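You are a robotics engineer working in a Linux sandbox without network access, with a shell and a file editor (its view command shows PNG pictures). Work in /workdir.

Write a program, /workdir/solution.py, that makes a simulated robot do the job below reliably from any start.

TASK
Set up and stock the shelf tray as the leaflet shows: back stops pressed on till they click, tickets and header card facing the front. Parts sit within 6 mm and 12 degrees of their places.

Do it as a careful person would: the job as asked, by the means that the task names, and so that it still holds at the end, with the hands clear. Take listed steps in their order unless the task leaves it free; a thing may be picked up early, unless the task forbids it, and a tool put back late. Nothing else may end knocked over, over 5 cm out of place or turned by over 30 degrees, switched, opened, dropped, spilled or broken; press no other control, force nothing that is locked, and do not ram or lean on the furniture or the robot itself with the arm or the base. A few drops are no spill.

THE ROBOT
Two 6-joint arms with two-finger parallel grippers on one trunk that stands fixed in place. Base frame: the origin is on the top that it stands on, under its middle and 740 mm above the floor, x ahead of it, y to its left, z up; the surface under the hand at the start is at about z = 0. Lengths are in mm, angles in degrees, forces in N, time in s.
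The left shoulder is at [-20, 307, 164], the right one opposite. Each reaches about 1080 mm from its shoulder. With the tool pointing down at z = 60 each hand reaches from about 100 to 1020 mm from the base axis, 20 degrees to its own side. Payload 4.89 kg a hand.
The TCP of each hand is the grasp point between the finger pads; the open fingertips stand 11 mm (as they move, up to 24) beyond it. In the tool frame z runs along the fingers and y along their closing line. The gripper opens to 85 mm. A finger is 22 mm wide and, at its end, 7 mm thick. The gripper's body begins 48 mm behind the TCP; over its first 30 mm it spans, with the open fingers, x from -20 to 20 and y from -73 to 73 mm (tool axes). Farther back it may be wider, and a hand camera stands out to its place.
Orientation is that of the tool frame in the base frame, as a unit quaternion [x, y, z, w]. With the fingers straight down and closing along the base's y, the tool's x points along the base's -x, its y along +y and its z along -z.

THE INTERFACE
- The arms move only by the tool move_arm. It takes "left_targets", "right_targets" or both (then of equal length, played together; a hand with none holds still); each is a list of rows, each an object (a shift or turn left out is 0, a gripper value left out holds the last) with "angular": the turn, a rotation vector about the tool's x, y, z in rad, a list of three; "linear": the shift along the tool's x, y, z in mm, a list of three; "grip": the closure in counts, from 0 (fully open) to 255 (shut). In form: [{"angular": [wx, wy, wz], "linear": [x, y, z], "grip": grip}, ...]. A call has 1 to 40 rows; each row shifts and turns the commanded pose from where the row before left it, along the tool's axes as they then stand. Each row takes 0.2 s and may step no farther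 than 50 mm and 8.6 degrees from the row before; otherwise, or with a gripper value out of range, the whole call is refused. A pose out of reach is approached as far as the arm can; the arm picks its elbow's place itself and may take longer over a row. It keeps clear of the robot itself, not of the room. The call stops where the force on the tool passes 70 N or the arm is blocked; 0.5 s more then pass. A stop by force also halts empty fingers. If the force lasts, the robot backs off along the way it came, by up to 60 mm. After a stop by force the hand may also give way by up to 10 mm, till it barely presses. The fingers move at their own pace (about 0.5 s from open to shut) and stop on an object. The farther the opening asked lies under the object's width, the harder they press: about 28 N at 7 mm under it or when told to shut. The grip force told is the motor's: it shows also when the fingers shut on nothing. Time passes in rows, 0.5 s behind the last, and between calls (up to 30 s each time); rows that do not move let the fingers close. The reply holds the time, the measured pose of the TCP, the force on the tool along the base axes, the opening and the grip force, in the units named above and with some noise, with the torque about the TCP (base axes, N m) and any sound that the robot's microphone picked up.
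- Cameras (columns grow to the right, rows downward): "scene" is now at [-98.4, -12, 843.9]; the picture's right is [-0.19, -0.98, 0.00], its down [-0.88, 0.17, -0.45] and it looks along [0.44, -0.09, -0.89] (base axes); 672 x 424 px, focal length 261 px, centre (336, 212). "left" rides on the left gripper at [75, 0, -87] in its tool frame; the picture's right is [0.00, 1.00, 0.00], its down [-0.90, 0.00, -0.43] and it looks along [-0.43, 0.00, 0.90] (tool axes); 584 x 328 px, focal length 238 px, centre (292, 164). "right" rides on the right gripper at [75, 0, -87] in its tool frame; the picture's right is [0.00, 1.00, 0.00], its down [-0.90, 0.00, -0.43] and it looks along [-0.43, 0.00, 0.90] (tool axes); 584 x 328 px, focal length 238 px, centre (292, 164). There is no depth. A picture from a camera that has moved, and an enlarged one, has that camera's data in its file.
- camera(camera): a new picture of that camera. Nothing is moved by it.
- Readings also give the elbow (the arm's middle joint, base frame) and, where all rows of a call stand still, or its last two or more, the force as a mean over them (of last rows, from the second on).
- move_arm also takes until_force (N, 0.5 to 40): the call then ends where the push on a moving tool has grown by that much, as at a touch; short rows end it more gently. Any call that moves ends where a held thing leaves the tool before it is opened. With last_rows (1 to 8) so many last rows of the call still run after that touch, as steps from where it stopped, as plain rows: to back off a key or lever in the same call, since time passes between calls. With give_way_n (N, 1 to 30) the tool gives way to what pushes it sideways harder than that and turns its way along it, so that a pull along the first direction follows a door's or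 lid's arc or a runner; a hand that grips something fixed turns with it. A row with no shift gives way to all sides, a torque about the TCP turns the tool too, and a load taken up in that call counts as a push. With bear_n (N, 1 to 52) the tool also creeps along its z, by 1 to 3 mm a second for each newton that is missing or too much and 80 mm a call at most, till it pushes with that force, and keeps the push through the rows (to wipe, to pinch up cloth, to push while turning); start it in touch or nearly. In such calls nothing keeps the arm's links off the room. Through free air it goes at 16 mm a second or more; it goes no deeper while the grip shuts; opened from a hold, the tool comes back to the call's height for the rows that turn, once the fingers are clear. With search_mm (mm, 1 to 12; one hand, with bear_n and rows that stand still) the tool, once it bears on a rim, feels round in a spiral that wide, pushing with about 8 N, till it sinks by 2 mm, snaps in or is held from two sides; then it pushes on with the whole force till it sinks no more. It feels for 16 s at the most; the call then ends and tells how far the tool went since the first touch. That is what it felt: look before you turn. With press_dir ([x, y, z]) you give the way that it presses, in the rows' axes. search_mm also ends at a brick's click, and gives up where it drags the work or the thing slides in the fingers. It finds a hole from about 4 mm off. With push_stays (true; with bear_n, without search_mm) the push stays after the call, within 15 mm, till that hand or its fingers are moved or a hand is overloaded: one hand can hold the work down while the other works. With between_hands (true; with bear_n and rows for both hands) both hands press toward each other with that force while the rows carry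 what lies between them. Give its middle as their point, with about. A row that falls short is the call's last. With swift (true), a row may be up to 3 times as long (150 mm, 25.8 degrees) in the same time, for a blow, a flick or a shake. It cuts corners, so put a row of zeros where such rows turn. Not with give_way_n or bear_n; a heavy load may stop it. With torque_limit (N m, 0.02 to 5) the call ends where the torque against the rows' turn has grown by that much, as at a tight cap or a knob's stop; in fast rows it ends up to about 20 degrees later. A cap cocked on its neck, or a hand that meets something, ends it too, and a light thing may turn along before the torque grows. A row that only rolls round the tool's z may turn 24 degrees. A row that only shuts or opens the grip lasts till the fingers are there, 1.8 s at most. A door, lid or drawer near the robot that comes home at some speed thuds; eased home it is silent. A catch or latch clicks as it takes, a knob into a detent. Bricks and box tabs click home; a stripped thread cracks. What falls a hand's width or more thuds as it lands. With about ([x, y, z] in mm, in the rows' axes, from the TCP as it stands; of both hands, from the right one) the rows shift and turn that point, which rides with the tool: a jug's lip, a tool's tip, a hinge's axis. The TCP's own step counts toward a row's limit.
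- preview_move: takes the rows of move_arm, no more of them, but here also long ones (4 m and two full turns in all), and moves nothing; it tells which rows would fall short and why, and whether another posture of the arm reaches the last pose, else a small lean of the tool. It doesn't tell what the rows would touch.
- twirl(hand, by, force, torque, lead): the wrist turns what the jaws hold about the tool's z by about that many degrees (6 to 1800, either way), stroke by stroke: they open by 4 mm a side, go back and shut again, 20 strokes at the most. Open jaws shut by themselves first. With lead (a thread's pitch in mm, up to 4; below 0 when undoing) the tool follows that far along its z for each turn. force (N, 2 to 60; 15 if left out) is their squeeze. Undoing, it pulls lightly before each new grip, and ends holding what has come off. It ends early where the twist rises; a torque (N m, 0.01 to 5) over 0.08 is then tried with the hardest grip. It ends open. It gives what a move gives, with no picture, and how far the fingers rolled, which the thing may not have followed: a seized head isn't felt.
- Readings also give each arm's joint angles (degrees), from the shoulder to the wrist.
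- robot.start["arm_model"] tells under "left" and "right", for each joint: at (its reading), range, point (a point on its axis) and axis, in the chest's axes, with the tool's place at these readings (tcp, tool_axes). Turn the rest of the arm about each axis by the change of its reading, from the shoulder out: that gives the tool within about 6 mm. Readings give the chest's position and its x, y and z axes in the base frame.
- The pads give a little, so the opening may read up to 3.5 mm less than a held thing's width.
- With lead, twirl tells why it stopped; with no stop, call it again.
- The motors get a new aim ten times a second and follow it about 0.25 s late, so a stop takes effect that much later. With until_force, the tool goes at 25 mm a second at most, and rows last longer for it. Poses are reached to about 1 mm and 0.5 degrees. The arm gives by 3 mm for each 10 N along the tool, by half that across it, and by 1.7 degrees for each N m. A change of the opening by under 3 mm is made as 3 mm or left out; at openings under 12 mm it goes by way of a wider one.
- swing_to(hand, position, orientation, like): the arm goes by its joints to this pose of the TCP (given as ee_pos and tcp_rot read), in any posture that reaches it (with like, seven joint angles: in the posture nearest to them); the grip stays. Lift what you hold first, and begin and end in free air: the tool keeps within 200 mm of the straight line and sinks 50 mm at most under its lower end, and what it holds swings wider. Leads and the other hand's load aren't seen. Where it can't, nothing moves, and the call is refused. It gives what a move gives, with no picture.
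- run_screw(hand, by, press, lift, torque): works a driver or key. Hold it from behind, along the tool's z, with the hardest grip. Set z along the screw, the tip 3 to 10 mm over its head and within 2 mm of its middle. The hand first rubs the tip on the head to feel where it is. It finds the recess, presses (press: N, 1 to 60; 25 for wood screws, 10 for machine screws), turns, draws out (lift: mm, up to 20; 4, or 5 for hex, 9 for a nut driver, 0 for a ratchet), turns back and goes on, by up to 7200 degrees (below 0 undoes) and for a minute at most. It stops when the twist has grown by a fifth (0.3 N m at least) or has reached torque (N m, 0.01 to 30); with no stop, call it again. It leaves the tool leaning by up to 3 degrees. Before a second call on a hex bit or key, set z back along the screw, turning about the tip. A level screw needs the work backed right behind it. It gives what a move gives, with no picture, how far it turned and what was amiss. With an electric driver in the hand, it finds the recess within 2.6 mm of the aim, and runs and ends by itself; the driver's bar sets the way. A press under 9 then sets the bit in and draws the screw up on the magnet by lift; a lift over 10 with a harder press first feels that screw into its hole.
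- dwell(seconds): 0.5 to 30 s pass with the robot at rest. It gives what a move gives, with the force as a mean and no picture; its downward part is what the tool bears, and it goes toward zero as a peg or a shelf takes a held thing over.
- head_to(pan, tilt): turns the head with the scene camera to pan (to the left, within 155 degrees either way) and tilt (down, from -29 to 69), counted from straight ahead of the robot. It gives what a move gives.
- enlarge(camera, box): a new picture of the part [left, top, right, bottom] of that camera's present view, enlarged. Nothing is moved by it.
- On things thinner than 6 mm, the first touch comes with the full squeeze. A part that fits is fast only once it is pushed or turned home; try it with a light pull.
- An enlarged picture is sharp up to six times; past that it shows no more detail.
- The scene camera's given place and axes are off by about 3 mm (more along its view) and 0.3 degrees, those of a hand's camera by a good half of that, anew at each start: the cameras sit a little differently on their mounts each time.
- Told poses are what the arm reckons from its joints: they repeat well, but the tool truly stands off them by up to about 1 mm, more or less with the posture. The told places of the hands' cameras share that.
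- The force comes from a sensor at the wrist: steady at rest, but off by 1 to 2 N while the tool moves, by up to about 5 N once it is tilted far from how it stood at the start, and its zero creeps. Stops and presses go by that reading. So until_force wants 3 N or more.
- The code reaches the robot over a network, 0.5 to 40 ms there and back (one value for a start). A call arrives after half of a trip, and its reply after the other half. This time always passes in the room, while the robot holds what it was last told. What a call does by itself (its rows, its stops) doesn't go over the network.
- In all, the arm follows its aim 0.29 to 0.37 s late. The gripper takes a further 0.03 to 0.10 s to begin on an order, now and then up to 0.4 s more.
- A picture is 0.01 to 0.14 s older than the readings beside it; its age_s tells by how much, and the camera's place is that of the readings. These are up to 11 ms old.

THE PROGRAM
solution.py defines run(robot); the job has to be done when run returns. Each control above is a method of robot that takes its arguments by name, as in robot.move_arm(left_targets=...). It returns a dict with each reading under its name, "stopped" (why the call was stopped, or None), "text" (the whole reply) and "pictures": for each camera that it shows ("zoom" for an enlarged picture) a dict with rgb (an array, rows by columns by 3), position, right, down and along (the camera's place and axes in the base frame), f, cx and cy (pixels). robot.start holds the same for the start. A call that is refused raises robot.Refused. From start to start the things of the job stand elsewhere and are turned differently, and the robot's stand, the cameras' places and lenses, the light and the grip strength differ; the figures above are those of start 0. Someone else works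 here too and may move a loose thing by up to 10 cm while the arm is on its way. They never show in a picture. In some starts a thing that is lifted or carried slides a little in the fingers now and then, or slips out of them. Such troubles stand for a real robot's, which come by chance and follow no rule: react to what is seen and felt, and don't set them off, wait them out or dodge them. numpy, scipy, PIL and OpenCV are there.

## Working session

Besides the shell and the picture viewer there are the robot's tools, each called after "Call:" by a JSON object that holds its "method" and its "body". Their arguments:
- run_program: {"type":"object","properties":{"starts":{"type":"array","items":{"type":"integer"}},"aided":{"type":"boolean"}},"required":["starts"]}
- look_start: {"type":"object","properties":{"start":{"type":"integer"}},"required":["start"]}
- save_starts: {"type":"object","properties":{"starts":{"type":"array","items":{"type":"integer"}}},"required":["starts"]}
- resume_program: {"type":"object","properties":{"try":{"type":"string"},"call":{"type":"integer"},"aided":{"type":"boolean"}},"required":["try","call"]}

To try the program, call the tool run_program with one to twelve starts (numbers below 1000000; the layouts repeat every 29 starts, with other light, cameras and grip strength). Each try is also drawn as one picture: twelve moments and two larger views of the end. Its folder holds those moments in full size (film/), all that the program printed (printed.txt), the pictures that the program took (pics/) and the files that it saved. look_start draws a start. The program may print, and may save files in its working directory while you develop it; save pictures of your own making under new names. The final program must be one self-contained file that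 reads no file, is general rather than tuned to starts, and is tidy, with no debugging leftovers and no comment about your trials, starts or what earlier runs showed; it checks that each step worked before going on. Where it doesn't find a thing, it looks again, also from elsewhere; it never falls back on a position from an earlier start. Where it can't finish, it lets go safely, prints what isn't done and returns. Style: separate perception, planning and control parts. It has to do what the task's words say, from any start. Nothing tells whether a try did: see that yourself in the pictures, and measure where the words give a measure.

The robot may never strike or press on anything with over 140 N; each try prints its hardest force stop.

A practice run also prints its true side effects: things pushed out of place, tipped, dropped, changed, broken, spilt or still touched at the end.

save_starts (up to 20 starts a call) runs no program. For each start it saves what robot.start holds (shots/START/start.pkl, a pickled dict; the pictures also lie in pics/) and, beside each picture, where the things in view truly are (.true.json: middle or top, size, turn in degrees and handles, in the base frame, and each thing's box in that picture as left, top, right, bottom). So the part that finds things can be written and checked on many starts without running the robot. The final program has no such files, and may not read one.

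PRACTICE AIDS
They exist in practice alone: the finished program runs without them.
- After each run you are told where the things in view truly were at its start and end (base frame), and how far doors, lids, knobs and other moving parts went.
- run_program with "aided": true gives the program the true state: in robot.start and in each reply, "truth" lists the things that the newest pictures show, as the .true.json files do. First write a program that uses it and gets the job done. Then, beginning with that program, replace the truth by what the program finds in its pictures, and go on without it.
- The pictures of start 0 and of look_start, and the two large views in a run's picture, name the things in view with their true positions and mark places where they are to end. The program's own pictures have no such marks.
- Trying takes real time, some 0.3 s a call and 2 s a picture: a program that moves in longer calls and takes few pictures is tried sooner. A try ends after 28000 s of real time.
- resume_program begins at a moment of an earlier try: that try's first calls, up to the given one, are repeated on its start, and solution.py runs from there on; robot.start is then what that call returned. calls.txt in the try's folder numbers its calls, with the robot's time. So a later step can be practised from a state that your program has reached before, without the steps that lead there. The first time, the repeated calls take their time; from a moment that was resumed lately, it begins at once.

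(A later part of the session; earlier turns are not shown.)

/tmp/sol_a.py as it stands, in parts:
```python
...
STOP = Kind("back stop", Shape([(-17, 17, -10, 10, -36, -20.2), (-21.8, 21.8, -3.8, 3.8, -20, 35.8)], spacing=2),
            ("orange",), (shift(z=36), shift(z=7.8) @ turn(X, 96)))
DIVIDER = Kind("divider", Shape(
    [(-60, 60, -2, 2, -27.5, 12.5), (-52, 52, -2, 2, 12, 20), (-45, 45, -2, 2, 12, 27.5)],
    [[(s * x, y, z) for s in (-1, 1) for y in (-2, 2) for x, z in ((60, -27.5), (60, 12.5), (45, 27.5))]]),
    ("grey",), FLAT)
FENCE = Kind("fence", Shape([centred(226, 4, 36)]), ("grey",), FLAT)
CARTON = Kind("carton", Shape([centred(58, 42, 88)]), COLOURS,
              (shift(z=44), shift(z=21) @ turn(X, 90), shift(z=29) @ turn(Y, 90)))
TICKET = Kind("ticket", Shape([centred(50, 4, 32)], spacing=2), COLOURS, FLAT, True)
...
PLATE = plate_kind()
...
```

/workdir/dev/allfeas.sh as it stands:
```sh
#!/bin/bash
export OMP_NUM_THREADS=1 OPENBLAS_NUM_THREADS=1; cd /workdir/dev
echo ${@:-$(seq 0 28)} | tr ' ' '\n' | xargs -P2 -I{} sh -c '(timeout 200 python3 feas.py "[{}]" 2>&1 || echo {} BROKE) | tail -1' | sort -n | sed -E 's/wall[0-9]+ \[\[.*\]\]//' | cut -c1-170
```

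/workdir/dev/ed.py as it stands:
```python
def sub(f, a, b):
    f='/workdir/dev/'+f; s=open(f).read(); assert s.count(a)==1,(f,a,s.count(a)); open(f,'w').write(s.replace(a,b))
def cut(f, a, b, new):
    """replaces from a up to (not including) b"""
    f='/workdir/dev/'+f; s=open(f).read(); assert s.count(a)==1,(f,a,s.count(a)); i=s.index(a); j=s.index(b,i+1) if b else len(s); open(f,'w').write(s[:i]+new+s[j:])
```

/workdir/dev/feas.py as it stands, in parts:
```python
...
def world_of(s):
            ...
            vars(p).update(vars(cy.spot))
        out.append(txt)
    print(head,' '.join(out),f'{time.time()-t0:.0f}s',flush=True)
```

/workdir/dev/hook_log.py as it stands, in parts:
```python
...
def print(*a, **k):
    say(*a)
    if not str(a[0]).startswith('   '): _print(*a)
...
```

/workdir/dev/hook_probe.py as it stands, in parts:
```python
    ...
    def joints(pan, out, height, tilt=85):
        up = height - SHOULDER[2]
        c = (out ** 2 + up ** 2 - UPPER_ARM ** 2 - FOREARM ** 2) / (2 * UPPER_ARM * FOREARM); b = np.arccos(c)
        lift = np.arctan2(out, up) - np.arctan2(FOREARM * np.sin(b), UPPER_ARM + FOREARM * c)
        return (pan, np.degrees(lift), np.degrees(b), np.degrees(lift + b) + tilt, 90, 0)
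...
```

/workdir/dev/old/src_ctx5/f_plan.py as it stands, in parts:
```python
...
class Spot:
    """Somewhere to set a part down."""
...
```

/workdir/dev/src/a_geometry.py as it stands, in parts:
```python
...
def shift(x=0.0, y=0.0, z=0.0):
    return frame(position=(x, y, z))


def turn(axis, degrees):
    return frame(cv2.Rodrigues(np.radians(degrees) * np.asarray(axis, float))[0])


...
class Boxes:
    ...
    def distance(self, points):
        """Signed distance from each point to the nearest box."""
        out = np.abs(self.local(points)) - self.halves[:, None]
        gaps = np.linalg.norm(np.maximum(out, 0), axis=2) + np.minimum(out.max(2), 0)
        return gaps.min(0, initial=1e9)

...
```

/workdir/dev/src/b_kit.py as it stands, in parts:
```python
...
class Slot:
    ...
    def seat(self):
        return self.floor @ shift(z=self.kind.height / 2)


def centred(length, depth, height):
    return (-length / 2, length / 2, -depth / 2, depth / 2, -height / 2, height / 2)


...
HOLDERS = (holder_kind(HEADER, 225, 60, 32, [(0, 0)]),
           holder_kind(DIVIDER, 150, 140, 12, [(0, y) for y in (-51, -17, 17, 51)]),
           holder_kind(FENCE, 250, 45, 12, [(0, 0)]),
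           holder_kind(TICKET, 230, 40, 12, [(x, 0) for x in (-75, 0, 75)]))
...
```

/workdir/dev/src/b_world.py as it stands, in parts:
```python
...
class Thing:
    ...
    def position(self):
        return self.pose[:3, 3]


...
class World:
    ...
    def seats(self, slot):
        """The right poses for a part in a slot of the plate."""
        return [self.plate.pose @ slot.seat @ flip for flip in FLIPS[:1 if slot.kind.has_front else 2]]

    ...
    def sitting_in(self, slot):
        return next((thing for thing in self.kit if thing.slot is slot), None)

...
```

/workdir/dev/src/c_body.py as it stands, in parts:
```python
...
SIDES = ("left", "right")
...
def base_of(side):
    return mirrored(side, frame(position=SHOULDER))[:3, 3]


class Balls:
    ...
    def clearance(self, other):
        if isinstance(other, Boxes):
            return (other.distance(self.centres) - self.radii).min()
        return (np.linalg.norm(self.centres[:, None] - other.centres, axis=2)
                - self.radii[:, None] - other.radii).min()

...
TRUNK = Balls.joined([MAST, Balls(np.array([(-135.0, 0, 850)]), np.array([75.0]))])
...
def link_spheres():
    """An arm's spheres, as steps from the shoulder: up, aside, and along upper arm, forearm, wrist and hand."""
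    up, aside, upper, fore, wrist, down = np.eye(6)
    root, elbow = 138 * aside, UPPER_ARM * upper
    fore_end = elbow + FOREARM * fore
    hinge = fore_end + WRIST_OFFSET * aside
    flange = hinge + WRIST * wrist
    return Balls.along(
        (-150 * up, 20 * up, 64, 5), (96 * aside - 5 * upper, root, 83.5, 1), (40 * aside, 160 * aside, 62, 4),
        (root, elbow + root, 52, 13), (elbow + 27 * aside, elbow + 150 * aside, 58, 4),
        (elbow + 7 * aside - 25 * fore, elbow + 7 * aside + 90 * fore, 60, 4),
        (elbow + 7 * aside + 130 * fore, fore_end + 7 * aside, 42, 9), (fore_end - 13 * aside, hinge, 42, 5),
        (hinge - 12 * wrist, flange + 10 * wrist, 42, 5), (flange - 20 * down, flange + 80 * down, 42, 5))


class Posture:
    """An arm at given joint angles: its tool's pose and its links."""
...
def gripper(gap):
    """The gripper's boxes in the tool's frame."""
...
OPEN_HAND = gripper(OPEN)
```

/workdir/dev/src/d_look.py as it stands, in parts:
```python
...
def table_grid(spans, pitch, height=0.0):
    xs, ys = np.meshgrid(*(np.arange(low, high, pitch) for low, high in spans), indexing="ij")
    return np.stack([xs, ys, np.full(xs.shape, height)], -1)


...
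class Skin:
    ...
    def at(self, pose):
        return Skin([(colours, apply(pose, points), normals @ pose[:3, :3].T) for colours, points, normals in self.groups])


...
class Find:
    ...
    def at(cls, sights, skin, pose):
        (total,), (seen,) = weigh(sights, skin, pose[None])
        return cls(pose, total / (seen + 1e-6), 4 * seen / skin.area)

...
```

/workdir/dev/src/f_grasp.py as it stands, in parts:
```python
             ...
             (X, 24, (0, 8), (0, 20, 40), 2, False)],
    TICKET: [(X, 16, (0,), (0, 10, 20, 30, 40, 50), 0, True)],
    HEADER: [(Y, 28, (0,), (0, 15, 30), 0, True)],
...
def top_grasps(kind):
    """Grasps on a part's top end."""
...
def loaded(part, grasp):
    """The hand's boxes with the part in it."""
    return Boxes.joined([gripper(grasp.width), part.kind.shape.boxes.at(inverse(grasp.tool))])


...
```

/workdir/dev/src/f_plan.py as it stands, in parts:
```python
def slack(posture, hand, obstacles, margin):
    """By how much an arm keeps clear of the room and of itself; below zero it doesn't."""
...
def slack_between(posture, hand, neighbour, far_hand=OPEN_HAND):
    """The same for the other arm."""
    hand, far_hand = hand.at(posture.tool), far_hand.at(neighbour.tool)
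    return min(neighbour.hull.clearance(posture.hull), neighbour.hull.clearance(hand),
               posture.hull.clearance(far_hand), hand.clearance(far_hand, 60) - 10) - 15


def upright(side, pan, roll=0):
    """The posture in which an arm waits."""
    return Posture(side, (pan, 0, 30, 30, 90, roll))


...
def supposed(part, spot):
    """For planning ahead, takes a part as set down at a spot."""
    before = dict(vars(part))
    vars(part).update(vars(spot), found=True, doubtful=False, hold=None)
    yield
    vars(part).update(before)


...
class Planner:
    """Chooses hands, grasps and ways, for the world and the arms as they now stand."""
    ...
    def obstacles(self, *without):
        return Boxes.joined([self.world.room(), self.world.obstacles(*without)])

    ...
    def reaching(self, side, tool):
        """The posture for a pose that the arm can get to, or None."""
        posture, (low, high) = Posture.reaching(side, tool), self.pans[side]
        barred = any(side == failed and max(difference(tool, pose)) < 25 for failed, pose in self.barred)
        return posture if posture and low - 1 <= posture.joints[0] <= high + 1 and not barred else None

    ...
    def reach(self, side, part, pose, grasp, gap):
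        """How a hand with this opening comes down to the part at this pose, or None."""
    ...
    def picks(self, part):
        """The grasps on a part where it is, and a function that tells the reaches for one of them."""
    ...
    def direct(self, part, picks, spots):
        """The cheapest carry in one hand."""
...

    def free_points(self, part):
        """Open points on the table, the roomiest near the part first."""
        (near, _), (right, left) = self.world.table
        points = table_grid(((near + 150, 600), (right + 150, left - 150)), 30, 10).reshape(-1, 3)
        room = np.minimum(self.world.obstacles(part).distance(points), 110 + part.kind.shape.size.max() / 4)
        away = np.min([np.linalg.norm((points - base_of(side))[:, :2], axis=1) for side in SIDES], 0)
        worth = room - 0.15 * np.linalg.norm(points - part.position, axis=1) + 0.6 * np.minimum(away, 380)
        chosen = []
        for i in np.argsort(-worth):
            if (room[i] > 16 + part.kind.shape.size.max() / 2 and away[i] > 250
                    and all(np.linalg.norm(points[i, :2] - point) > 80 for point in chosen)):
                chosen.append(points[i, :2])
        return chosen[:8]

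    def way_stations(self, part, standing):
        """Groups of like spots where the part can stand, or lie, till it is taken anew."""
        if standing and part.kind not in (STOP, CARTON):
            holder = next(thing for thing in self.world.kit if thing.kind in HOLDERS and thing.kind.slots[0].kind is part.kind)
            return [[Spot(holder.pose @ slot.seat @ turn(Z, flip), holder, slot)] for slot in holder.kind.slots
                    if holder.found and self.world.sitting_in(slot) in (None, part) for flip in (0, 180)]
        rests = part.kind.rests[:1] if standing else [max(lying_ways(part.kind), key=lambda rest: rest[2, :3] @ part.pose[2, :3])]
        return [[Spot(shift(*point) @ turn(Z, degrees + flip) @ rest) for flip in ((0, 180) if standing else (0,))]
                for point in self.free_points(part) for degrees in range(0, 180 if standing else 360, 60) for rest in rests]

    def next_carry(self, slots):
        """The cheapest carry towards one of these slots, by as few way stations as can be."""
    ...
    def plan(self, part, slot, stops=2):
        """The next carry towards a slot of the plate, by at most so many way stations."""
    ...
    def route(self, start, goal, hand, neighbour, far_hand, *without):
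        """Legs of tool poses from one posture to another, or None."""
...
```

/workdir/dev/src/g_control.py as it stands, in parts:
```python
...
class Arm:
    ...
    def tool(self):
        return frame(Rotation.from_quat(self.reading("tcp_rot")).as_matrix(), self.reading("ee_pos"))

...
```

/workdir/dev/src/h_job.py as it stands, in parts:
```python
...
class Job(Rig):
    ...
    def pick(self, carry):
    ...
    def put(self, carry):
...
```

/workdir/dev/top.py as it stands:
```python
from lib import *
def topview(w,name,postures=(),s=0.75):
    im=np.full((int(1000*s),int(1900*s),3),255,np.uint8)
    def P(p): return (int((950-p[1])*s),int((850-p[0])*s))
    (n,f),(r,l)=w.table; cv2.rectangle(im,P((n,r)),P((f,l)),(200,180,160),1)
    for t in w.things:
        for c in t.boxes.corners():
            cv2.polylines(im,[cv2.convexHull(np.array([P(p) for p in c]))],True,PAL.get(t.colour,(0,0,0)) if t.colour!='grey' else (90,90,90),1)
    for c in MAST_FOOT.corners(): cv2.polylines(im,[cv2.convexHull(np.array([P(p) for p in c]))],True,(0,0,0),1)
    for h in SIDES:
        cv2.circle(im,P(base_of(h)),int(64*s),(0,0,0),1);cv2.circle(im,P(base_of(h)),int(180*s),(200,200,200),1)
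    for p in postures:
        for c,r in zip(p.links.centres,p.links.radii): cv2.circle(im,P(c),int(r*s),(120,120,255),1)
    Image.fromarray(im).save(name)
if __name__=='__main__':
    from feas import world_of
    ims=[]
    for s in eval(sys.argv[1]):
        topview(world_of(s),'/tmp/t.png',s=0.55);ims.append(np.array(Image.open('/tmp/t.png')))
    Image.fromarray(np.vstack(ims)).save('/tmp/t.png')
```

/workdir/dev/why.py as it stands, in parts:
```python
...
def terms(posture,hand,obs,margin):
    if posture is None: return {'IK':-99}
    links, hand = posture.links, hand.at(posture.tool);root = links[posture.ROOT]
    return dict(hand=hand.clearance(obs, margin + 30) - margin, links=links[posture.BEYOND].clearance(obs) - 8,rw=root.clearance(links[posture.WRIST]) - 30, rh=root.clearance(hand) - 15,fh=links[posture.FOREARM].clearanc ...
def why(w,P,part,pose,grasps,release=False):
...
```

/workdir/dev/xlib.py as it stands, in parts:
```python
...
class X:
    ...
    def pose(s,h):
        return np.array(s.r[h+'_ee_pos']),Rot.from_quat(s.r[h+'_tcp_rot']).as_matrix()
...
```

View /tmp/t.png

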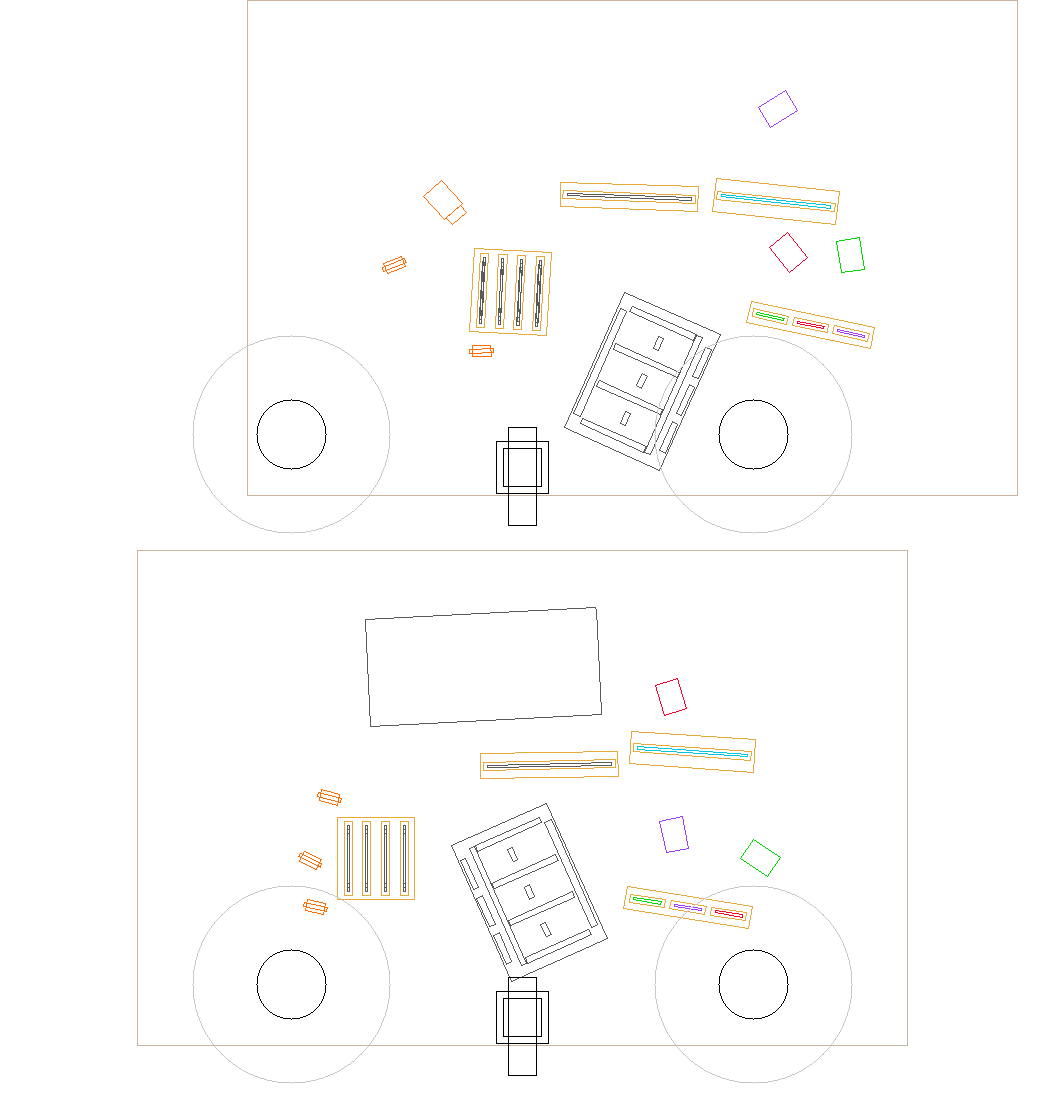

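```bash
cd /workdir/dev; sed -i 's/^        out.append(txt)$/        out.append(txt)\n        if len(sys.argv)>2: print(txt,{h:(now[h].joints[0].round(),np.round(P.pans[h]).tolist()) for h in SIDES},f"{time.time()-t0:.0f}s",flush=True)/' feas.py; timeout 400 python3 feas.py "[0]" v 2>&1 | tail -8 | cut -c1-220; cat why.py | head -30
```

```text
r2r3l12>r2 {'left': (np.float64(0.0), [-170.0, 169.0]), 'right': (np.float64(12.0), [-169.0, 169.0])} 4s
r3r3r3r2 {'left': (np.float64(0.0), [-169.0, 169.0]), 'right': (np.float64(11.0), [-169.0, 170.0])} 8s
l3 {'left': (np.float64(73.0), [-169.0, 169.0]), 'right': (np.float64(-135.0), [-170.0, 169.0])} 9s
from feas import *
def terms(posture,hand,obs,margin):
    if posture is None: return {'IK':-99}
    links, hand = posture.links, hand.at(posture.tool);root = links[posture.ROOT]
    return dict(hand=hand.clearance(obs, margin + 30) - margin, links=links[posture.BEYOND].clearance(obs) - 8,rw=root.clearance(links[posture.WRIST]) - 30, rh=root.clearance(hand) - 15,fh=links[posture.FOREARM].clearance(hand) - 15, th=TRUNK.clearance(hand) - 18, tl=TRUNK.clearance(links) - 12)
def why(w,P,part,pose,grasps,release=False):
    for side in SIDES:
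        rows=[]
        for g in grasps:
            tool=pose@g.tool;worst=(99,'')
            for up in (0,45,100):
                p=Posture.reaching(side,along(way_out(tool),up)@tool)
                t=terms(p,gripper(g.release if release else g.opening),P.obstacles(part),1)
                if p and not P.pans[side][0]<=p.joints[0]<=P.pans[side][1]: t['pan']=-50
                k=min(t,key=t.get)
                if t[k]<worst[0]:
                    who=''
                    if k in('hand','links'):
                        body=gripper(g.opening).at(p.tool) if k=='hand' else p.links[p.BEYOND]
                        who=min([(x.name,x.boxes) for x in w.things if x is not part]+[('room',w.room()),('foot',MAST_FOOT)],key=lambda nb:body.clearance(nb[1]))[0]
                    worst=(round(t[k],1),k,who,up,p and p.joints.round().tolist())
            rows.append(worst)
        print('  ',side,sorted(rows,key=lambda r:-r[0])[:2])
if __name__=='__main__':
  for s,name in eval(sys.argv[1]):
    w=world_of(s);st=start(s);now={h:upright(h,Posture(h,joints_of(st,h)).joints[0]) for h in SIDES}
    p=next(x for x in w.things if x.name==name);slot=next(x for x in PLATE.slots if x.kind is p.kind and x.colour==p.colour)
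    for q in PLATE.slots[:PLATE.slots.index(slot)]:
        x=next((x for x in w.things if x.kind is q.kind and x.colour==q.colour and x.carrier is not w.plate and x is not p),None)
        if x: x.pose,x.carrier,x.slot=w.plate.pose@q.seat,w.plate,q
```

```bash
cd /workdir/dev; cat > r4.py <<'E'
from why import *
w=world_of(0)
def fill(w,kinds,skip=None):
    for q in PLATE.slots:
        x=next((x for x in w.things if x.kind is q.kind and q.kind in kinds and x.colour==q.colour and x.carrier is not w.plate and x is not skip),None)
        if x: x.pose,x.carrier,x.slot=w.plate.pose@q.seat,w.plate,q
fill(w,(STOP,DIVIDER,FENCE))
now={'left':upright('left',73),'right':upright('right',-135)}
P=Planner(w,now);print({h:[r.joints[0] for r in P.rests[h]] for h in SIDES})
for c in [t for t in w.things if t.kind is CARTON]:
    slot=next(q for q in PLATE.slots if q.kind is CARTON and q.colour==c.colour)
    print(c.name,c.position.round(),'pick');why(w,P,c,c.pose,[g for g in top_grasps(CARTON) if g.final])
    print('put',w.seats(slot)[0][:3,3].round());why(w,P,c,w.seats(slot)[0],[g for g in top_grasps(CARTON) if g.final],True)
    t=time.time();r=P.plan(c,slot,0);print(r and (r.pick.side,r.cost),time.time()-t)
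    if not r:
        t=time.time();r=P.plan(c,slot,1);print(r and (r.pick.side,r.put.side,r.cost,r.spot.pose[:3,3]),time.time()-t)
E
timeout 500 python3 r4.py 2>&1 | tail -30 | cut -c1-250
```

```text
{'left': [np.float64(0.0), np.float64(40.0)], 'right': [np.float64(-135.0), np.float64(-90.0), np.float64(-45.0), np.float64(0.0), np.float64(40.0)]}
purple carton [ 652. -464.   44.] pick
   left [(-99, 'IK', '', 0, None), (-99, 'IK', '', 0, None)]
   right [(30, 'hand', 'plate', 0, [-17.0, 21.0, 103.0, 124.0, 90.0, 41.0]), (30, 'hand', 'plate', 0, [-17.0, 21.0, 103.0, 124.0, 90.0, 41.0])]
put [  76. -218.   56.]
   left [(np.float64(2.7), 'hand', 'back stop', 0, [76.0, 26.0, 94.0, 120.0, 90.0, 52.0]), (np.float64(2.7), 'hand', 'back stop', 0, [76.0, 26.0, 94.0, 120.0, 90.0, 52.0])]
   right [(np.float64(-15.6), 'rh', '', 0, [44.0, -51.0, 153.0, 102.0, 90.0, 68.0]), (np.float64(-15.6), 'rh', '', 0, [44.0, -51.0, 153.0, 102.0, 90.0, 68.0])]
None 0.08463501930236816
('right', 'right', np.float64(5.5035220291310525), array([580.,  60.,  44.])) 3.4878039360046387
green carton [ 386. -596.   44.] pick
   left [(-99, 'IK', '', 0, None), (-99, 'IK', '', 0, None)]
   right [(np.float64(25.7), 'hand', 'red carton', 0, [-50.0, -8.0, 137.0, 129.0, 90.0, 121.0]), (np.float64(25.7), 'hand', 'red carton', 0, [-50.0, -8.0, 137.0, 129.0, 90.0, -59.0])]
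put [ 144. -248.   56.]
   left [(np.float64(2.7), 'hand', 'back stop', 0, [71.0, 30.0, 88.0, 118.0, 90.0, 47.0]), (np.float64(2.7), 'hand', 'back stop', 0, [71.0, 30.0, 88.0, 118.0, 90.0, 47.0])]
   right [(np.float64(-26.7), 'rh', '', 0, [20.0, -56.0, 154.0, 98.0, 90.0, 44.0]), (np.float64(-26.7), 'rh', '', 0, [20.0, -56.0, 154.0, 98.0, 90.0, 44.0])]
None 0.08536601066589355
None 6.374333381652832
red carton [ 391. -483.   44.] pick
   left [(-99, 'IK', '', 0, None), (-99, 'IK', '', 0, None)]
   right [(np.float64(25.8), 'hand', 'header card', 0, [-34.0, -14.0, 141.0, 127.0, 90.0, -73.0]), (np.float64(25.8), 'hand', 'header card', 0, [-34.0, -14.0, 141.0, 127.0, 90.0, 107.0])]
put [ 211. -278.   56.]
   left [(np.float64(2.7), 'hand', 'back stop', 0, [67.0, 35.0, 79.0, 114.0, 90.0, 43.0]), (np.float64(2.7), 'hand', 'back stop', 0, [67.0, 35.0, 79.0, 114.0, 90.0, 43.0])]
   right [(np.float64(2.7), 'hand', 'back stop', 0, [3.0, -50.0, 153.0, 103.0, 90.0, -153.0]), (np.float64(2.7), 'hand', 'back stop', 0, [3.0, -50.0, 153.0, 103.0, 90.0, -153.0])]
('right', np.float64(3.208237045569511)) 0.05335068702697754
```

```bash
cd /workdir/dev; cat >> r4.py <<'E'
E
python3 - <<'E' 2>&1 | tail -30 | cut -c1-250
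exec(open('r4.py').read().split('for c in [t')[0])
c=next(t for t in w.things if t.name=='green carton');slot=next(q for q in PLATE.slots if q.kind is CARTON and q.colour==c.colour)
for g in [g for g in top_grasps(CARTON) if g.final][:1]:
  for seat in w.seats(slot):
    r=P.reach('left',c,seat,g,g.release);print(r and [x.joints[0] for x in r.rests])
    p=Posture.reaching('left',seat@g.tool)
    for rest in P.rests['right']:
        h=gripper(48).at(p.tool)
        d=np.linalg.norm(rest.hull.centres[:,None]-p.hull.centres,axis=2)-rest.hull.radii[:,None]-p.hull.radii
        print(rest.joints[0],round(rest.hull.clearance(p.hull)),np.unravel_index(d.argmin(),d.shape),round(rest.hull.clearance(h)))
print(P.free_points(c))
pk=P.picks(c)
for spots in P.way_stations(c,True)[::3]:
    f=P.direct(c,pk,spots)
    if f:
        with supposed(c,f.spot): s=P.plan(c,slot,0)
    print(spots[0].pose[:2,3],f and f.pick.side,f and s and s.pick.side)
E
```

```text
{'left': [np.float64(0.0), np.float64(40.0)], 'right': [np.float64(-135.0), np.float64(-90.0), np.float64(-45.0), np.float64(0.0), np.float64(40.0)]}
[np.float64(-135.0), np.float64(-90.0), np.float64(40.0)]
-135.0 104 (np.int64(4), np.int64(54)) 58
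-90.0 35 (np.int64(15), np.int64(49)) 21
-45.0 -70 (np.int64(15), np.int64(49)) -49
0.0 -45 (np.int64(15), np.int64(49)) -39
40.0 49 (np.int64(15), np.int64(49)) 26
[np.float64(-135.0), np.float64(-90.0), np.float64(40.0)]
-135.0 104 (np.int64(4), np.int64(54)) 58
-90.0 35 (np.int64(15), np.int64(49)) 21
-45.0 -70 (np.int64(15), np.int64(49)) -49
0.0 -45 (np.int64(15), np.int64(49)) -39
40.0 49 (np.int64(15), np.int64(49)) 26
[array([ 400., -720.]), array([ 490., -720.]), array([ 580., -690.]), array([ 310., -750.]), array([ 370., -630.]), array([ 220., -750.]), array([ 130., -750.]), array([ 580., -600.])]
[ 400. -720.] right None
[ 490. -720.] right None
[ 580. -690.] right None
[ 310. -750.] right None
[ 370. -630.] right None
[ 220. -750.] right None
[ 130. -750.] right None
[ 580. -600.] right None
```

```bash
cd /workdir/dev; python3 - <<'E'
from ed import *
cut('src/f_plan.py','''    def free_points(self, part):''','''    def way_stations''','''    def free_points(self, part):
        """Open points on the table, the roomiest near the part first; most of them within reach of both hands."""
        (near, _), (right, left) = self.world.table
        size = part.kind.shape.size.max()
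        points = table_grid(((near + 150, 600), (right + 150, left - 150)), 30, 10).reshape(-1, 3)
        room = np.minimum(self.world.obstacles(part).distance(points), 110 + size / 4)
        nearer, farther = np.sort([np.linalg.norm((points - base_of(side))[:, :2], axis=1) for side in SIDES], 0)
        worth = room - 0.15 * np.linalg.norm(points - part.position, axis=1) + 0.6 * np.minimum(nearer, 380)
        chosen = []
        for i in np.argsort(-worth):
            if (room[i] > 16 + size / 2 and nearer[i] > 250 and (len(chosen) < 3 or farther[i] < 820)
                    and all(np.linalg.norm(points[i, :2] - point) > 80 for point in chosen)):
                chosen.append(points[i, :2])
        return chosen[:9]

''')
E
timeout 500 python3 feas.py "[0]" v 2>&1 | tail -8 | cut -c1-220; python3 - <<'E' 2>&1 | tail -30 | cut -c1-250
from why import *
w=world_of(27)
exec(open('r4.py').read().split('w=world_of(0)')[1].split('fill(w,(STOP')[0])
fill(w,(STOP,DIVIDER,FENCE,CARTON))
now={'left':upright('left',0),'right':upright('right',0)}
P=Planner(w,now)
c=next(t for t in w.things if t.name=='red ticket');slot=next(q for q in PLATE.slots if q.kind is TICKET and q.colour==c.colour)
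print(w.seats(slot)[0][:3,3])
for lean in (-50,-40,-30,-20,-10,0,10,20,30,40,50):
    gs=[g for g in top_grasps(TICKET) if abs(np.degrees(np.arctan2(g.tool[1,2],-g.tool[2,2]))-lean)<1 and g.opening>60]
    print(lean,end='');why(w,P,c,w.seats(slot)[0],gs,True)
E
```

```text
r2r3l12>r2 {'left': (np.float64(0.0), [-170.0, 169.0]), 'right': (np.float64(12.0), [-169.0, 169.0])} 4s
r3r3r3r2 {'left': (np.float64(0.0), [-169.0, 169.0]), 'right': (np.float64(11.0), [-169.0, 170.0])} 7s
l3 {'left': (np.float64(73.0), [-169.0, 169.0]), 'right': (np.float64(-135.0), [-170.0, 169.0])} 7s
r6>r6>r3l3l4 {'left': (np.float64(71.0), [-170.0, 169.0]), 'right': (np.float64(-90.0), [-169.0, 169.0])} 16s
FAIL(purple ticket@[ 243. -597.])FAIL(green ticket@[ 275. -451.])FAIL(red ticket@[ 259. -524.]) {'left': (np.float64(71.0), [-170.0, 169.0]), 'right': (np.float64(-90.0), [-169.0, -32.0])} 43s
l8 {'left': (np.float64(73.0), [-170.0, 169.0]), 'right': (np.float64(-90.0), [-169.0, -32.0])} 44s
0 wall500 [[-170, 169], [-170, 169]] r2r3l12>r2 r3r3r3r2 l3 r6>r6>r3l3l4 FAIL(purple ticket@[ 243. -597.])FAIL(green ticket@[ 275. -451.])FAIL(red ticket@[ 259. -524.]) l8 44s
[125.48962494  36.06030592  28.        ]
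-50   left [(np.float64(-34.2), 'hand', 'red carton', 0, [62.0, 29.0, 102.0, 81.0, 93.0, -2.0]), (-99, 'IK', '', 0, None)]
   right [(np.float64(-34.2), 'hand', 'red carton', 0, [37.0, 19.0, 154.0, 188.0, 42.0, -70.0]), (np.float64(-34.2), 'hand', 'red carton', 0, [37.0, 19.0, 154.0, 188.0, 42.0, 110.0])]
-40   left [(np.float64(-27.1), 'hand', 'red carton', 0, [62.0, 22.0, 109.0, 91.0, 93.0, -3.0]), (-99, 'IK', '', 0, None)]
   right [(np.float64(-27.1), 'hand', 'red carton', 0, [43.0, 12.0, 150.0, 177.0, 53.0, -66.0]), (np.float64(-27.1), 'hand', 'red carton', 0, [43.0, 12.0, 150.0, 177.0, 53.0, 114.0])]
-30   left [(np.float64(-22.3), 'hand', 'green carton', 0, [62.0, 16.0, 116.0, 102.0, 92.0, -4.0]), (-99, 'IK', '', 0, None)]
   right [(np.float64(-22.3), 'hand', 'green carton', 0, [49.0, 8.0, 145.0, 167.0, 63.0, -62.0]), (np.float64(-22.3), 'hand', 'green carton', 0, [49.0, 8.0, 145.0, 167.0, 63.0, 118.0])]
-20   left [(np.float64(-12.1), 'hand', 'foot', 0, [61.0, 10.0, 123.0, 114.0, 92.0, -4.0]), (-99, 'IK', '', 0, None)]
   right [(np.float64(-12.1), 'hand', 'foot', 0, [55.0, 7.0, 140.0, 157.0, 73.0, -58.0]), (np.float64(-12.1), 'hand', 'foot', 0, [55.0, 7.0, 140.0, 157.0, 73.0, 122.0])]
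-10   left [(np.float64(-15.5), 'hand', 'foot', 0, [61.0, 5.0, 131.0, 126.0, 91.0, -5.0]), (-99, 'IK', '', 0, None)]
   right [(np.float64(-15.5), 'hand', 'foot', 0, [60.0, 8.0, 134.0, 148.0, 82.0, -53.0]), (np.float64(-15.5), 'hand', 'foot', 0, [60.0, 8.0, 134.0, 148.0, 82.0, 127.0])]
0   left [(np.float64(-18.1), 'hand', 'foot', 0, [60.0, 2.0, 138.0, 140.0, 90.0, -6.0]), (-99, 'IK', '', 0, None)]
   right [(np.float64(-18.1), 'hand', 'foot', 0, [65.0, 11.0, 127.0, 138.0, 90.0, -49.0]), (np.float64(-18.1), 'hand', 'foot', 0, [65.0, 11.0, 127.0, 138.0, 90.0, 131.0])]
10   left [(np.float64(-18.1), 'hand', 'foot', 0, [59.0, -1.0, 145.0, 154.0, 89.0, -7.0]), (-99, 'IK', '', 0, None)]
   right [(np.float64(-18.1), 'hand', 'foot', 0, [69.0, 14.0, 121.0, 128.0, 97.0, -45.0]), (np.float64(-18.1), 'hand', 'foot', 0, [69.0, 14.0, 121.0, 128.0, 97.0, 135.0])]
20   left [(np.float64(-17.1), 'hand', 'foot', 0, [58.0, -1.0, 152.0, 172.0, 87.0, -7.0]), (-99, 'IK', '', 0, None)]
   right [(np.float64(-17.1), 'hand', 'foot', 0, [72.0, 18.0, 114.0, 117.0, 103.0, -40.0]), (np.float64(-17.1), 'hand', 'foot', 0, [72.0, 18.0, 114.0, 117.0, 103.0, 140.0])]
30   left [(np.float64(-8.2), 'hand', 'foot', 0, [57.0, 5.0, 159.0, 194.0, 86.0, -8.0]), (-99, 'IK', '', 0, None)]
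   right [(np.float64(-8.2), 'hand', 'foot', 0, [75.0, 23.0, 107.0, 106.0, 108.0, -35.0]), (np.float64(-8.2), 'hand', 'foot', 0, [75.0, 23.0, 107.0, 106.0, 108.0, 145.0])]
40   left [(-99, 'IK', '', 0, None), (-99, 'IK', '', 0, None)]
   right [(np.float64(0.4), 'hand', 'foot', 0, [77.0, 29.0, 100.0, 95.0, 113.0, -30.0]), (np.float64(0.4), 'hand', 'foot', 0, [77.0, 29.0, 100.0, 95.0, 113.0, 150.0])]
50   left [(-99, 'IK', '', 0, None), (-99, 'IK', '', 0, None)]
   right [(np.float64(1.5), 'hand', 'foot', 45, [79.0, 31.0, 92.0, 78.0, 116.0, -24.0]), (np.float64(1.5), 'hand', 'foot', 45, [79.0, 31.0, 92.0, 78.0, 116.0, 156.0])]
```

```bash
cd /workdir; ls dev/sh*.py; head -30 dev/sh2.py
```

```text
dev/sh1.py
dev/sh2.py
dev/show.py
from lib import *
import re
rows=[]
for s,skip in ((3,2),(17,2)):
    L=[l for l in open(f'../runs/017_start{s}/printed.txt') if 'clear' in l][skip:]
    for l in L:
        v=[float(x) for x in re.findall(r'-?\d+\.?\d*',l)];rows.append(v[:6])
rows=np.array(rows);prev=np.roll(rows,1,0);moved=np.abs(rows-prev)[:,2:4].max(1)>0
def res(p,mode):
    out=[]
    for pan,lift,x,y,z,yaw in rows:
        pan,lift=np.radians([pan,lift]);ah=np.array([np.cos(pan),np.sin(pan),0]);asd=np.array([-np.sin(pan),np.cos(pan),0]);up=np.sin(lift)*ah+np.cos(lift)*Z
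        B=CARTON.shape.boxes.at(shift(x,y,z)@turn(Z,yaw))
        c=SHOULDER+p[0]*asd-p[1]*up
        pts=np.array([c-asd*t for t in np.linspace(0,p[3] if mode else 0,8)])
        out.append(B.distance(pts).min()-p[2])
    return np.array(out)[moved]
for mode in (0,1):
    r=least_squares(res,[138,15,70,40],args=(mode,));print(r.x.round(1),res(r.x,mode).round(1))
```

```bash
cd /workdir/dev; python3 - <<'E'
from ed import *
sub('src/c_body.py','(40 * aside, 160 * aside, 62, 4)','(40 * aside, 160 * aside, 60, 4)')
cut('src/f_plan.py','''        if standing and part.kind not in (STOP, CARTON):''','''        rests = part.kind.rests[:1]''','''        if standing and part.kind not in (STOP, CARTON):
            return [[Spot(holder.pose @ slot.floor @ shift(z=part.kind.height / 2) @ turn(Z, flip), holder, slot)]
                    for holder in self.world.things if holder.kind in HOLDERS for slot in holder.kind.slots
                    if slot.takes(part.kind) and self.world.sitting_in(slot) in (None, part) for flip in (0, 180)]
''')
sub('src/b_kit.py','''        return self.floor @ shift(z=self.kind.height / 2)
''','''        return self.floor @ shift(z=self.kind.height / 2)

    def takes(self, kind):
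        """Whether such a part can wait here: a ticket stands in any shallow slot."""
        return kind is self.kind or kind is TICKET and self.rim < TICKET.height / 2
''')
E
./allfeas.sh 0 27 3 7
```

```text
0  r2r3l12>r2 r3r3r3r2 l3 r6>r6>r3l3l4 r9>l6r10>l6r10>l6 r2 31s
3  l2l2rH17 r3r3r3r2 l2 l14!>l16>r2r2l4 l5l6r7>r3 r2 22s
7  l2l2l2 r3r3r3r2 r2 r2r2 l8r10>r2r9>r2 r2 12s
27  l2l2r4 l3l2l3l2 r2 r2r2r2 r3l4FAIL(red ticket@[ 189. -375.]) r2 40s
```

```bash
cd /workdir/dev; python3 - <<'E' 2>&1 | tail -30 | cut -c1-250
from why import *
w=world_of(27)
exec(open('r4.py').read().split('w=world_of(0)')[1].split('fill(w,(STOP')[0])
fill(w,(STOP,DIVIDER,FENCE,CARTON))
now={'left':upright('left',0),'right':upright('right',0)}
P=Planner(w,now)
c=next(t for t in w.things if t.name=='red ticket');slot=next(q for q in PLATE.slots if q.kind is TICKET and q.colour==c.colour)
seat=w.seats(slot)[0]
for lean in (40,50):
    for g in [g for g in top_grasps(TICKET) if abs(np.degrees(np.arctan2(g.tool[1,2],-g.tool[2,2]))-lean)<1 and g.opening>60]:
        print(lean,P.reach('right',c,seat,g,g.release) is not None)
        for up in (0,20,45,70,100):
            p=Posture.reaching('right',shift(z=up)@seat@g.tool)
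            print('  ',up,{k:round(float(v),1) for k,v in terms(p,gripper(g.release),P.obstacles(c),1).items()},round(TRUNK.clearance(p.hull)),round(p.hull[10:].clearance(P.obstacles(c))))
E
```

```text
40 False
   0 {'hand': 0.4, 'links': 80.7, 'rw': 249.5, 'rh': 326.3, 'fh': 100.5, 'th': 35.4, 'tl': 61.2} 47 89
   20 {'hand': -6.2, 'links': 91.6, 'rw': 250.8, 'rh': 324.0, 'fh': 97.8, 'th': 36.3, 'tl': 64.1} 50 100
   45 {'hand': 1.5, 'links': 104.0, 'rw': 252.6, 'rh': 321.0, 'fh': 94.3, 'th': 41.1, 'tl': 68.0} 54 112
   70 {'hand': 10.0, 'links': 104.0, 'rw': 253.7, 'rh': 318.2, 'fh': 90.6, 'th': 45.6, 'tl': 72.1} 58 112
   100 {'hand': 22.8, 'links': 104.0, 'rw': 255.3, 'rh': 315.6, 'fh': 85.9, 'th': 51.2, 'tl': 77.1} 63 112
40 False
   0 {'hand': 0.4, 'links': 80.7, 'rw': 249.5, 'rh': 343.0, 'fh': 137.4, 'th': 35.4, 'tl': 61.2} 47 89
   20 {'hand': -6.2, 'links': 91.6, 'rw': 250.8, 'rh': 339.3, 'fh': 135.2, 'th': 36.3, 'tl': 64.1} 50 100
   45 {'hand': 1.5, 'links': 104.0, 'rw': 252.6, 'rh': 336.0, 'fh': 132.2, 'th': 41.1, 'tl': 68.0} 54 112
   70 {'hand': 10.0, 'links': 104.0, 'rw': 253.7, 'rh': 334.2, 'fh': 129.0, 'th': 45.6, 'tl': 72.1} 58 112
   100 {'hand': 22.8, 'links': 104.0, 'rw': 255.3, 'rh': 328.9, 'fh': 124.9, 'th': 51.2, 'tl': 77.1} 63 112
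50 False
   0 {'hand': 3.9, 'links': 90.2, 'rw': 255.6, 'rh': 319.2, 'fh': 83.0, 'th': 35.8, 'tl': 79.2} 72 98
   20 {'hand': -1.2, 'links': 97.6, 'rw': 256.2, 'rh': 315.8, 'fh': 80.3, 'th': 36.5, 'tl': 88.4} 75 106
   45 {'hand': 1.5, 'links': 104.0, 'rw': 256.3, 'rh': 311.9, 'fh': 76.8, 'th': 40.9, 'tl': 92.1} 78 112
   70 {'hand': 10.0, 'links': 104.0, 'rw': 256.4, 'rh': 308.5, 'fh': 73.1, 'th': 45.1, 'tl': 95.1} 81 112
   100 {'hand': 23.9, 'links': 104.0, 'rw': 256.7, 'rh': 304.2, 'fh': 68.5, 'th': 50.3, 'tl': 99.0} 85 112
50 False
   0 {'hand': 3.9, 'links': 90.2, 'rw': 255.6, 'rh': 344.9, 'fh': 122.3, 'th': 35.8, 'tl': 79.2} 72 98
   20 {'hand': -1.2, 'links': 97.6, 'rw': 256.2, 'rh': 339.5, 'fh': 119.9, 'th': 36.5, 'tl': 88.4} 75 106
   45 {'hand': 1.5, 'links': 104.0, 'rw': 256.3, 'rh': 332.7, 'fh': 116.8, 'th': 40.9, 'tl': 92.1} 78 112
   70 {'hand': 10.0, 'links': 104.0, 'rw': 256.4, 'rh': 326.3, 'fh': 113.5, 'th': 45.1, 'tl': 95.1} 81 112
   100 {'hand': 23.9, 'links': 104.0, 'rw': 256.7, 'rh': 319.4, 'fh': 109.3, 'th': 50.3, 'tl': 99.0} 85 112
```

```bash
cd /workdir/dev; python3 - <<'E'
from ed import *
sub('src/f_grasp.py','(0, 10, 20, 30, 40, 50), 0, True)','(0, 10, 20, 30, 40, 50, 60), 0, True)')
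E
./allfeas.sh 27 ; python3 top.py "[3,16]"; cat > r5.py <<'E'
from why import *
exec(open('r4.py').read().split('w=world_of(0)')[1].split('fill(w,(STOP')[0])
w=world_of(3);fill(w,(STOP,DIVIDER,FENCE))
now={'left':upright('left',0),'right':upright('right',0)}
P=Planner(w,now);print(P.pans)
cy=P.next_carry([q for q in PLATE.slots if q.kind is CARTON]);p=cy.part
print(p.name,p.position,cy.spot.pose[:3,3],cy.pick.side,[r.joints[0] for r in cy.pick.rests],[r.joints[0] for r in cy.put.rests],cy.pick.grasp.tool.round(2))
a,b=(Posture.reaching(r.side,shift(z=40)@r.tool) for r in (cy.pick,cy.put))
print(a.joints.round(),b.joints.round())
for q in cy.put.rests:
    for k in range(0,200,20):
        x=Posture.reaching(a.side,shift(z=k)@a.tool)
        print(q.joints[0],k,x and (round(slack(x,loaded(p,cy.pick.grasp),P.obstacles(p),18)),round(slack_between(x,loaded(p,cy.pick.grasp),q))),end=' | ')
    print(P.route(a,b,loaded(p,cy.pick.grasp),q,OPEN_HAND,p) is not None)
E
python3 r5.py 2>&1 | tail -12 | cut -c1-400
```

```text
27  l2l2r4 l3l2l3l2 r2 r2r2r2 r3l4FAIL(red ticket@[ 189. -375.]) r2 26s
{'left': [np.float64(-169.0), np.float64(169.0)], 'right': [np.float64(-15.0), np.float64(169.0)]}
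purple carton [ 187. -494.   44.] [ 400. -290.   44.] left [np.float64(-15.0), np.float64(0.0), np.float64(40.0)] [np.float64(-15.0), np.float64(0.0), np.float64(40.0)] [[ 0.   -1.    0.    0.  ]
 [-0.77  0.   -0.64  7.11]
 [ 0.64  0.   -0.77 40.01]
 [ 0.    0.    0.    1.  ]]
[63. 67. 26. 91. 50. 87.] [43. 47. 61. 94. 52. 68.]
-15.0 0 (14, 31) | -15.0 20 (28, 31) | -15.0 40 (30, 32) | -15.0 60 (30, 31) | -15.0 80 None | -15.0 100 None | -15.0 120 None | -15.0 140 None | -15.0 160 None | -15.0 180 None | False
0.0 0 (14, 31) | 0.0 20 (28, 31) | 0.0 40 (30, 32) | 0.0 60 (30, 31) | 0.0 80 None | 0.0 100 None | 0.0 120 None | 0.0 140 None | 0.0 160 None | 0.0 180 None | False
40.0 0 (14, 31) | 40.0 20 (28, 31) | 40.0 40 (30, 32) | 40.0 60 (30, 31) | 40.0 80 None | 40.0 100 None | 40.0 120 None | 40.0 140 None | 40.0 160 None | 40.0 180 None | False
```

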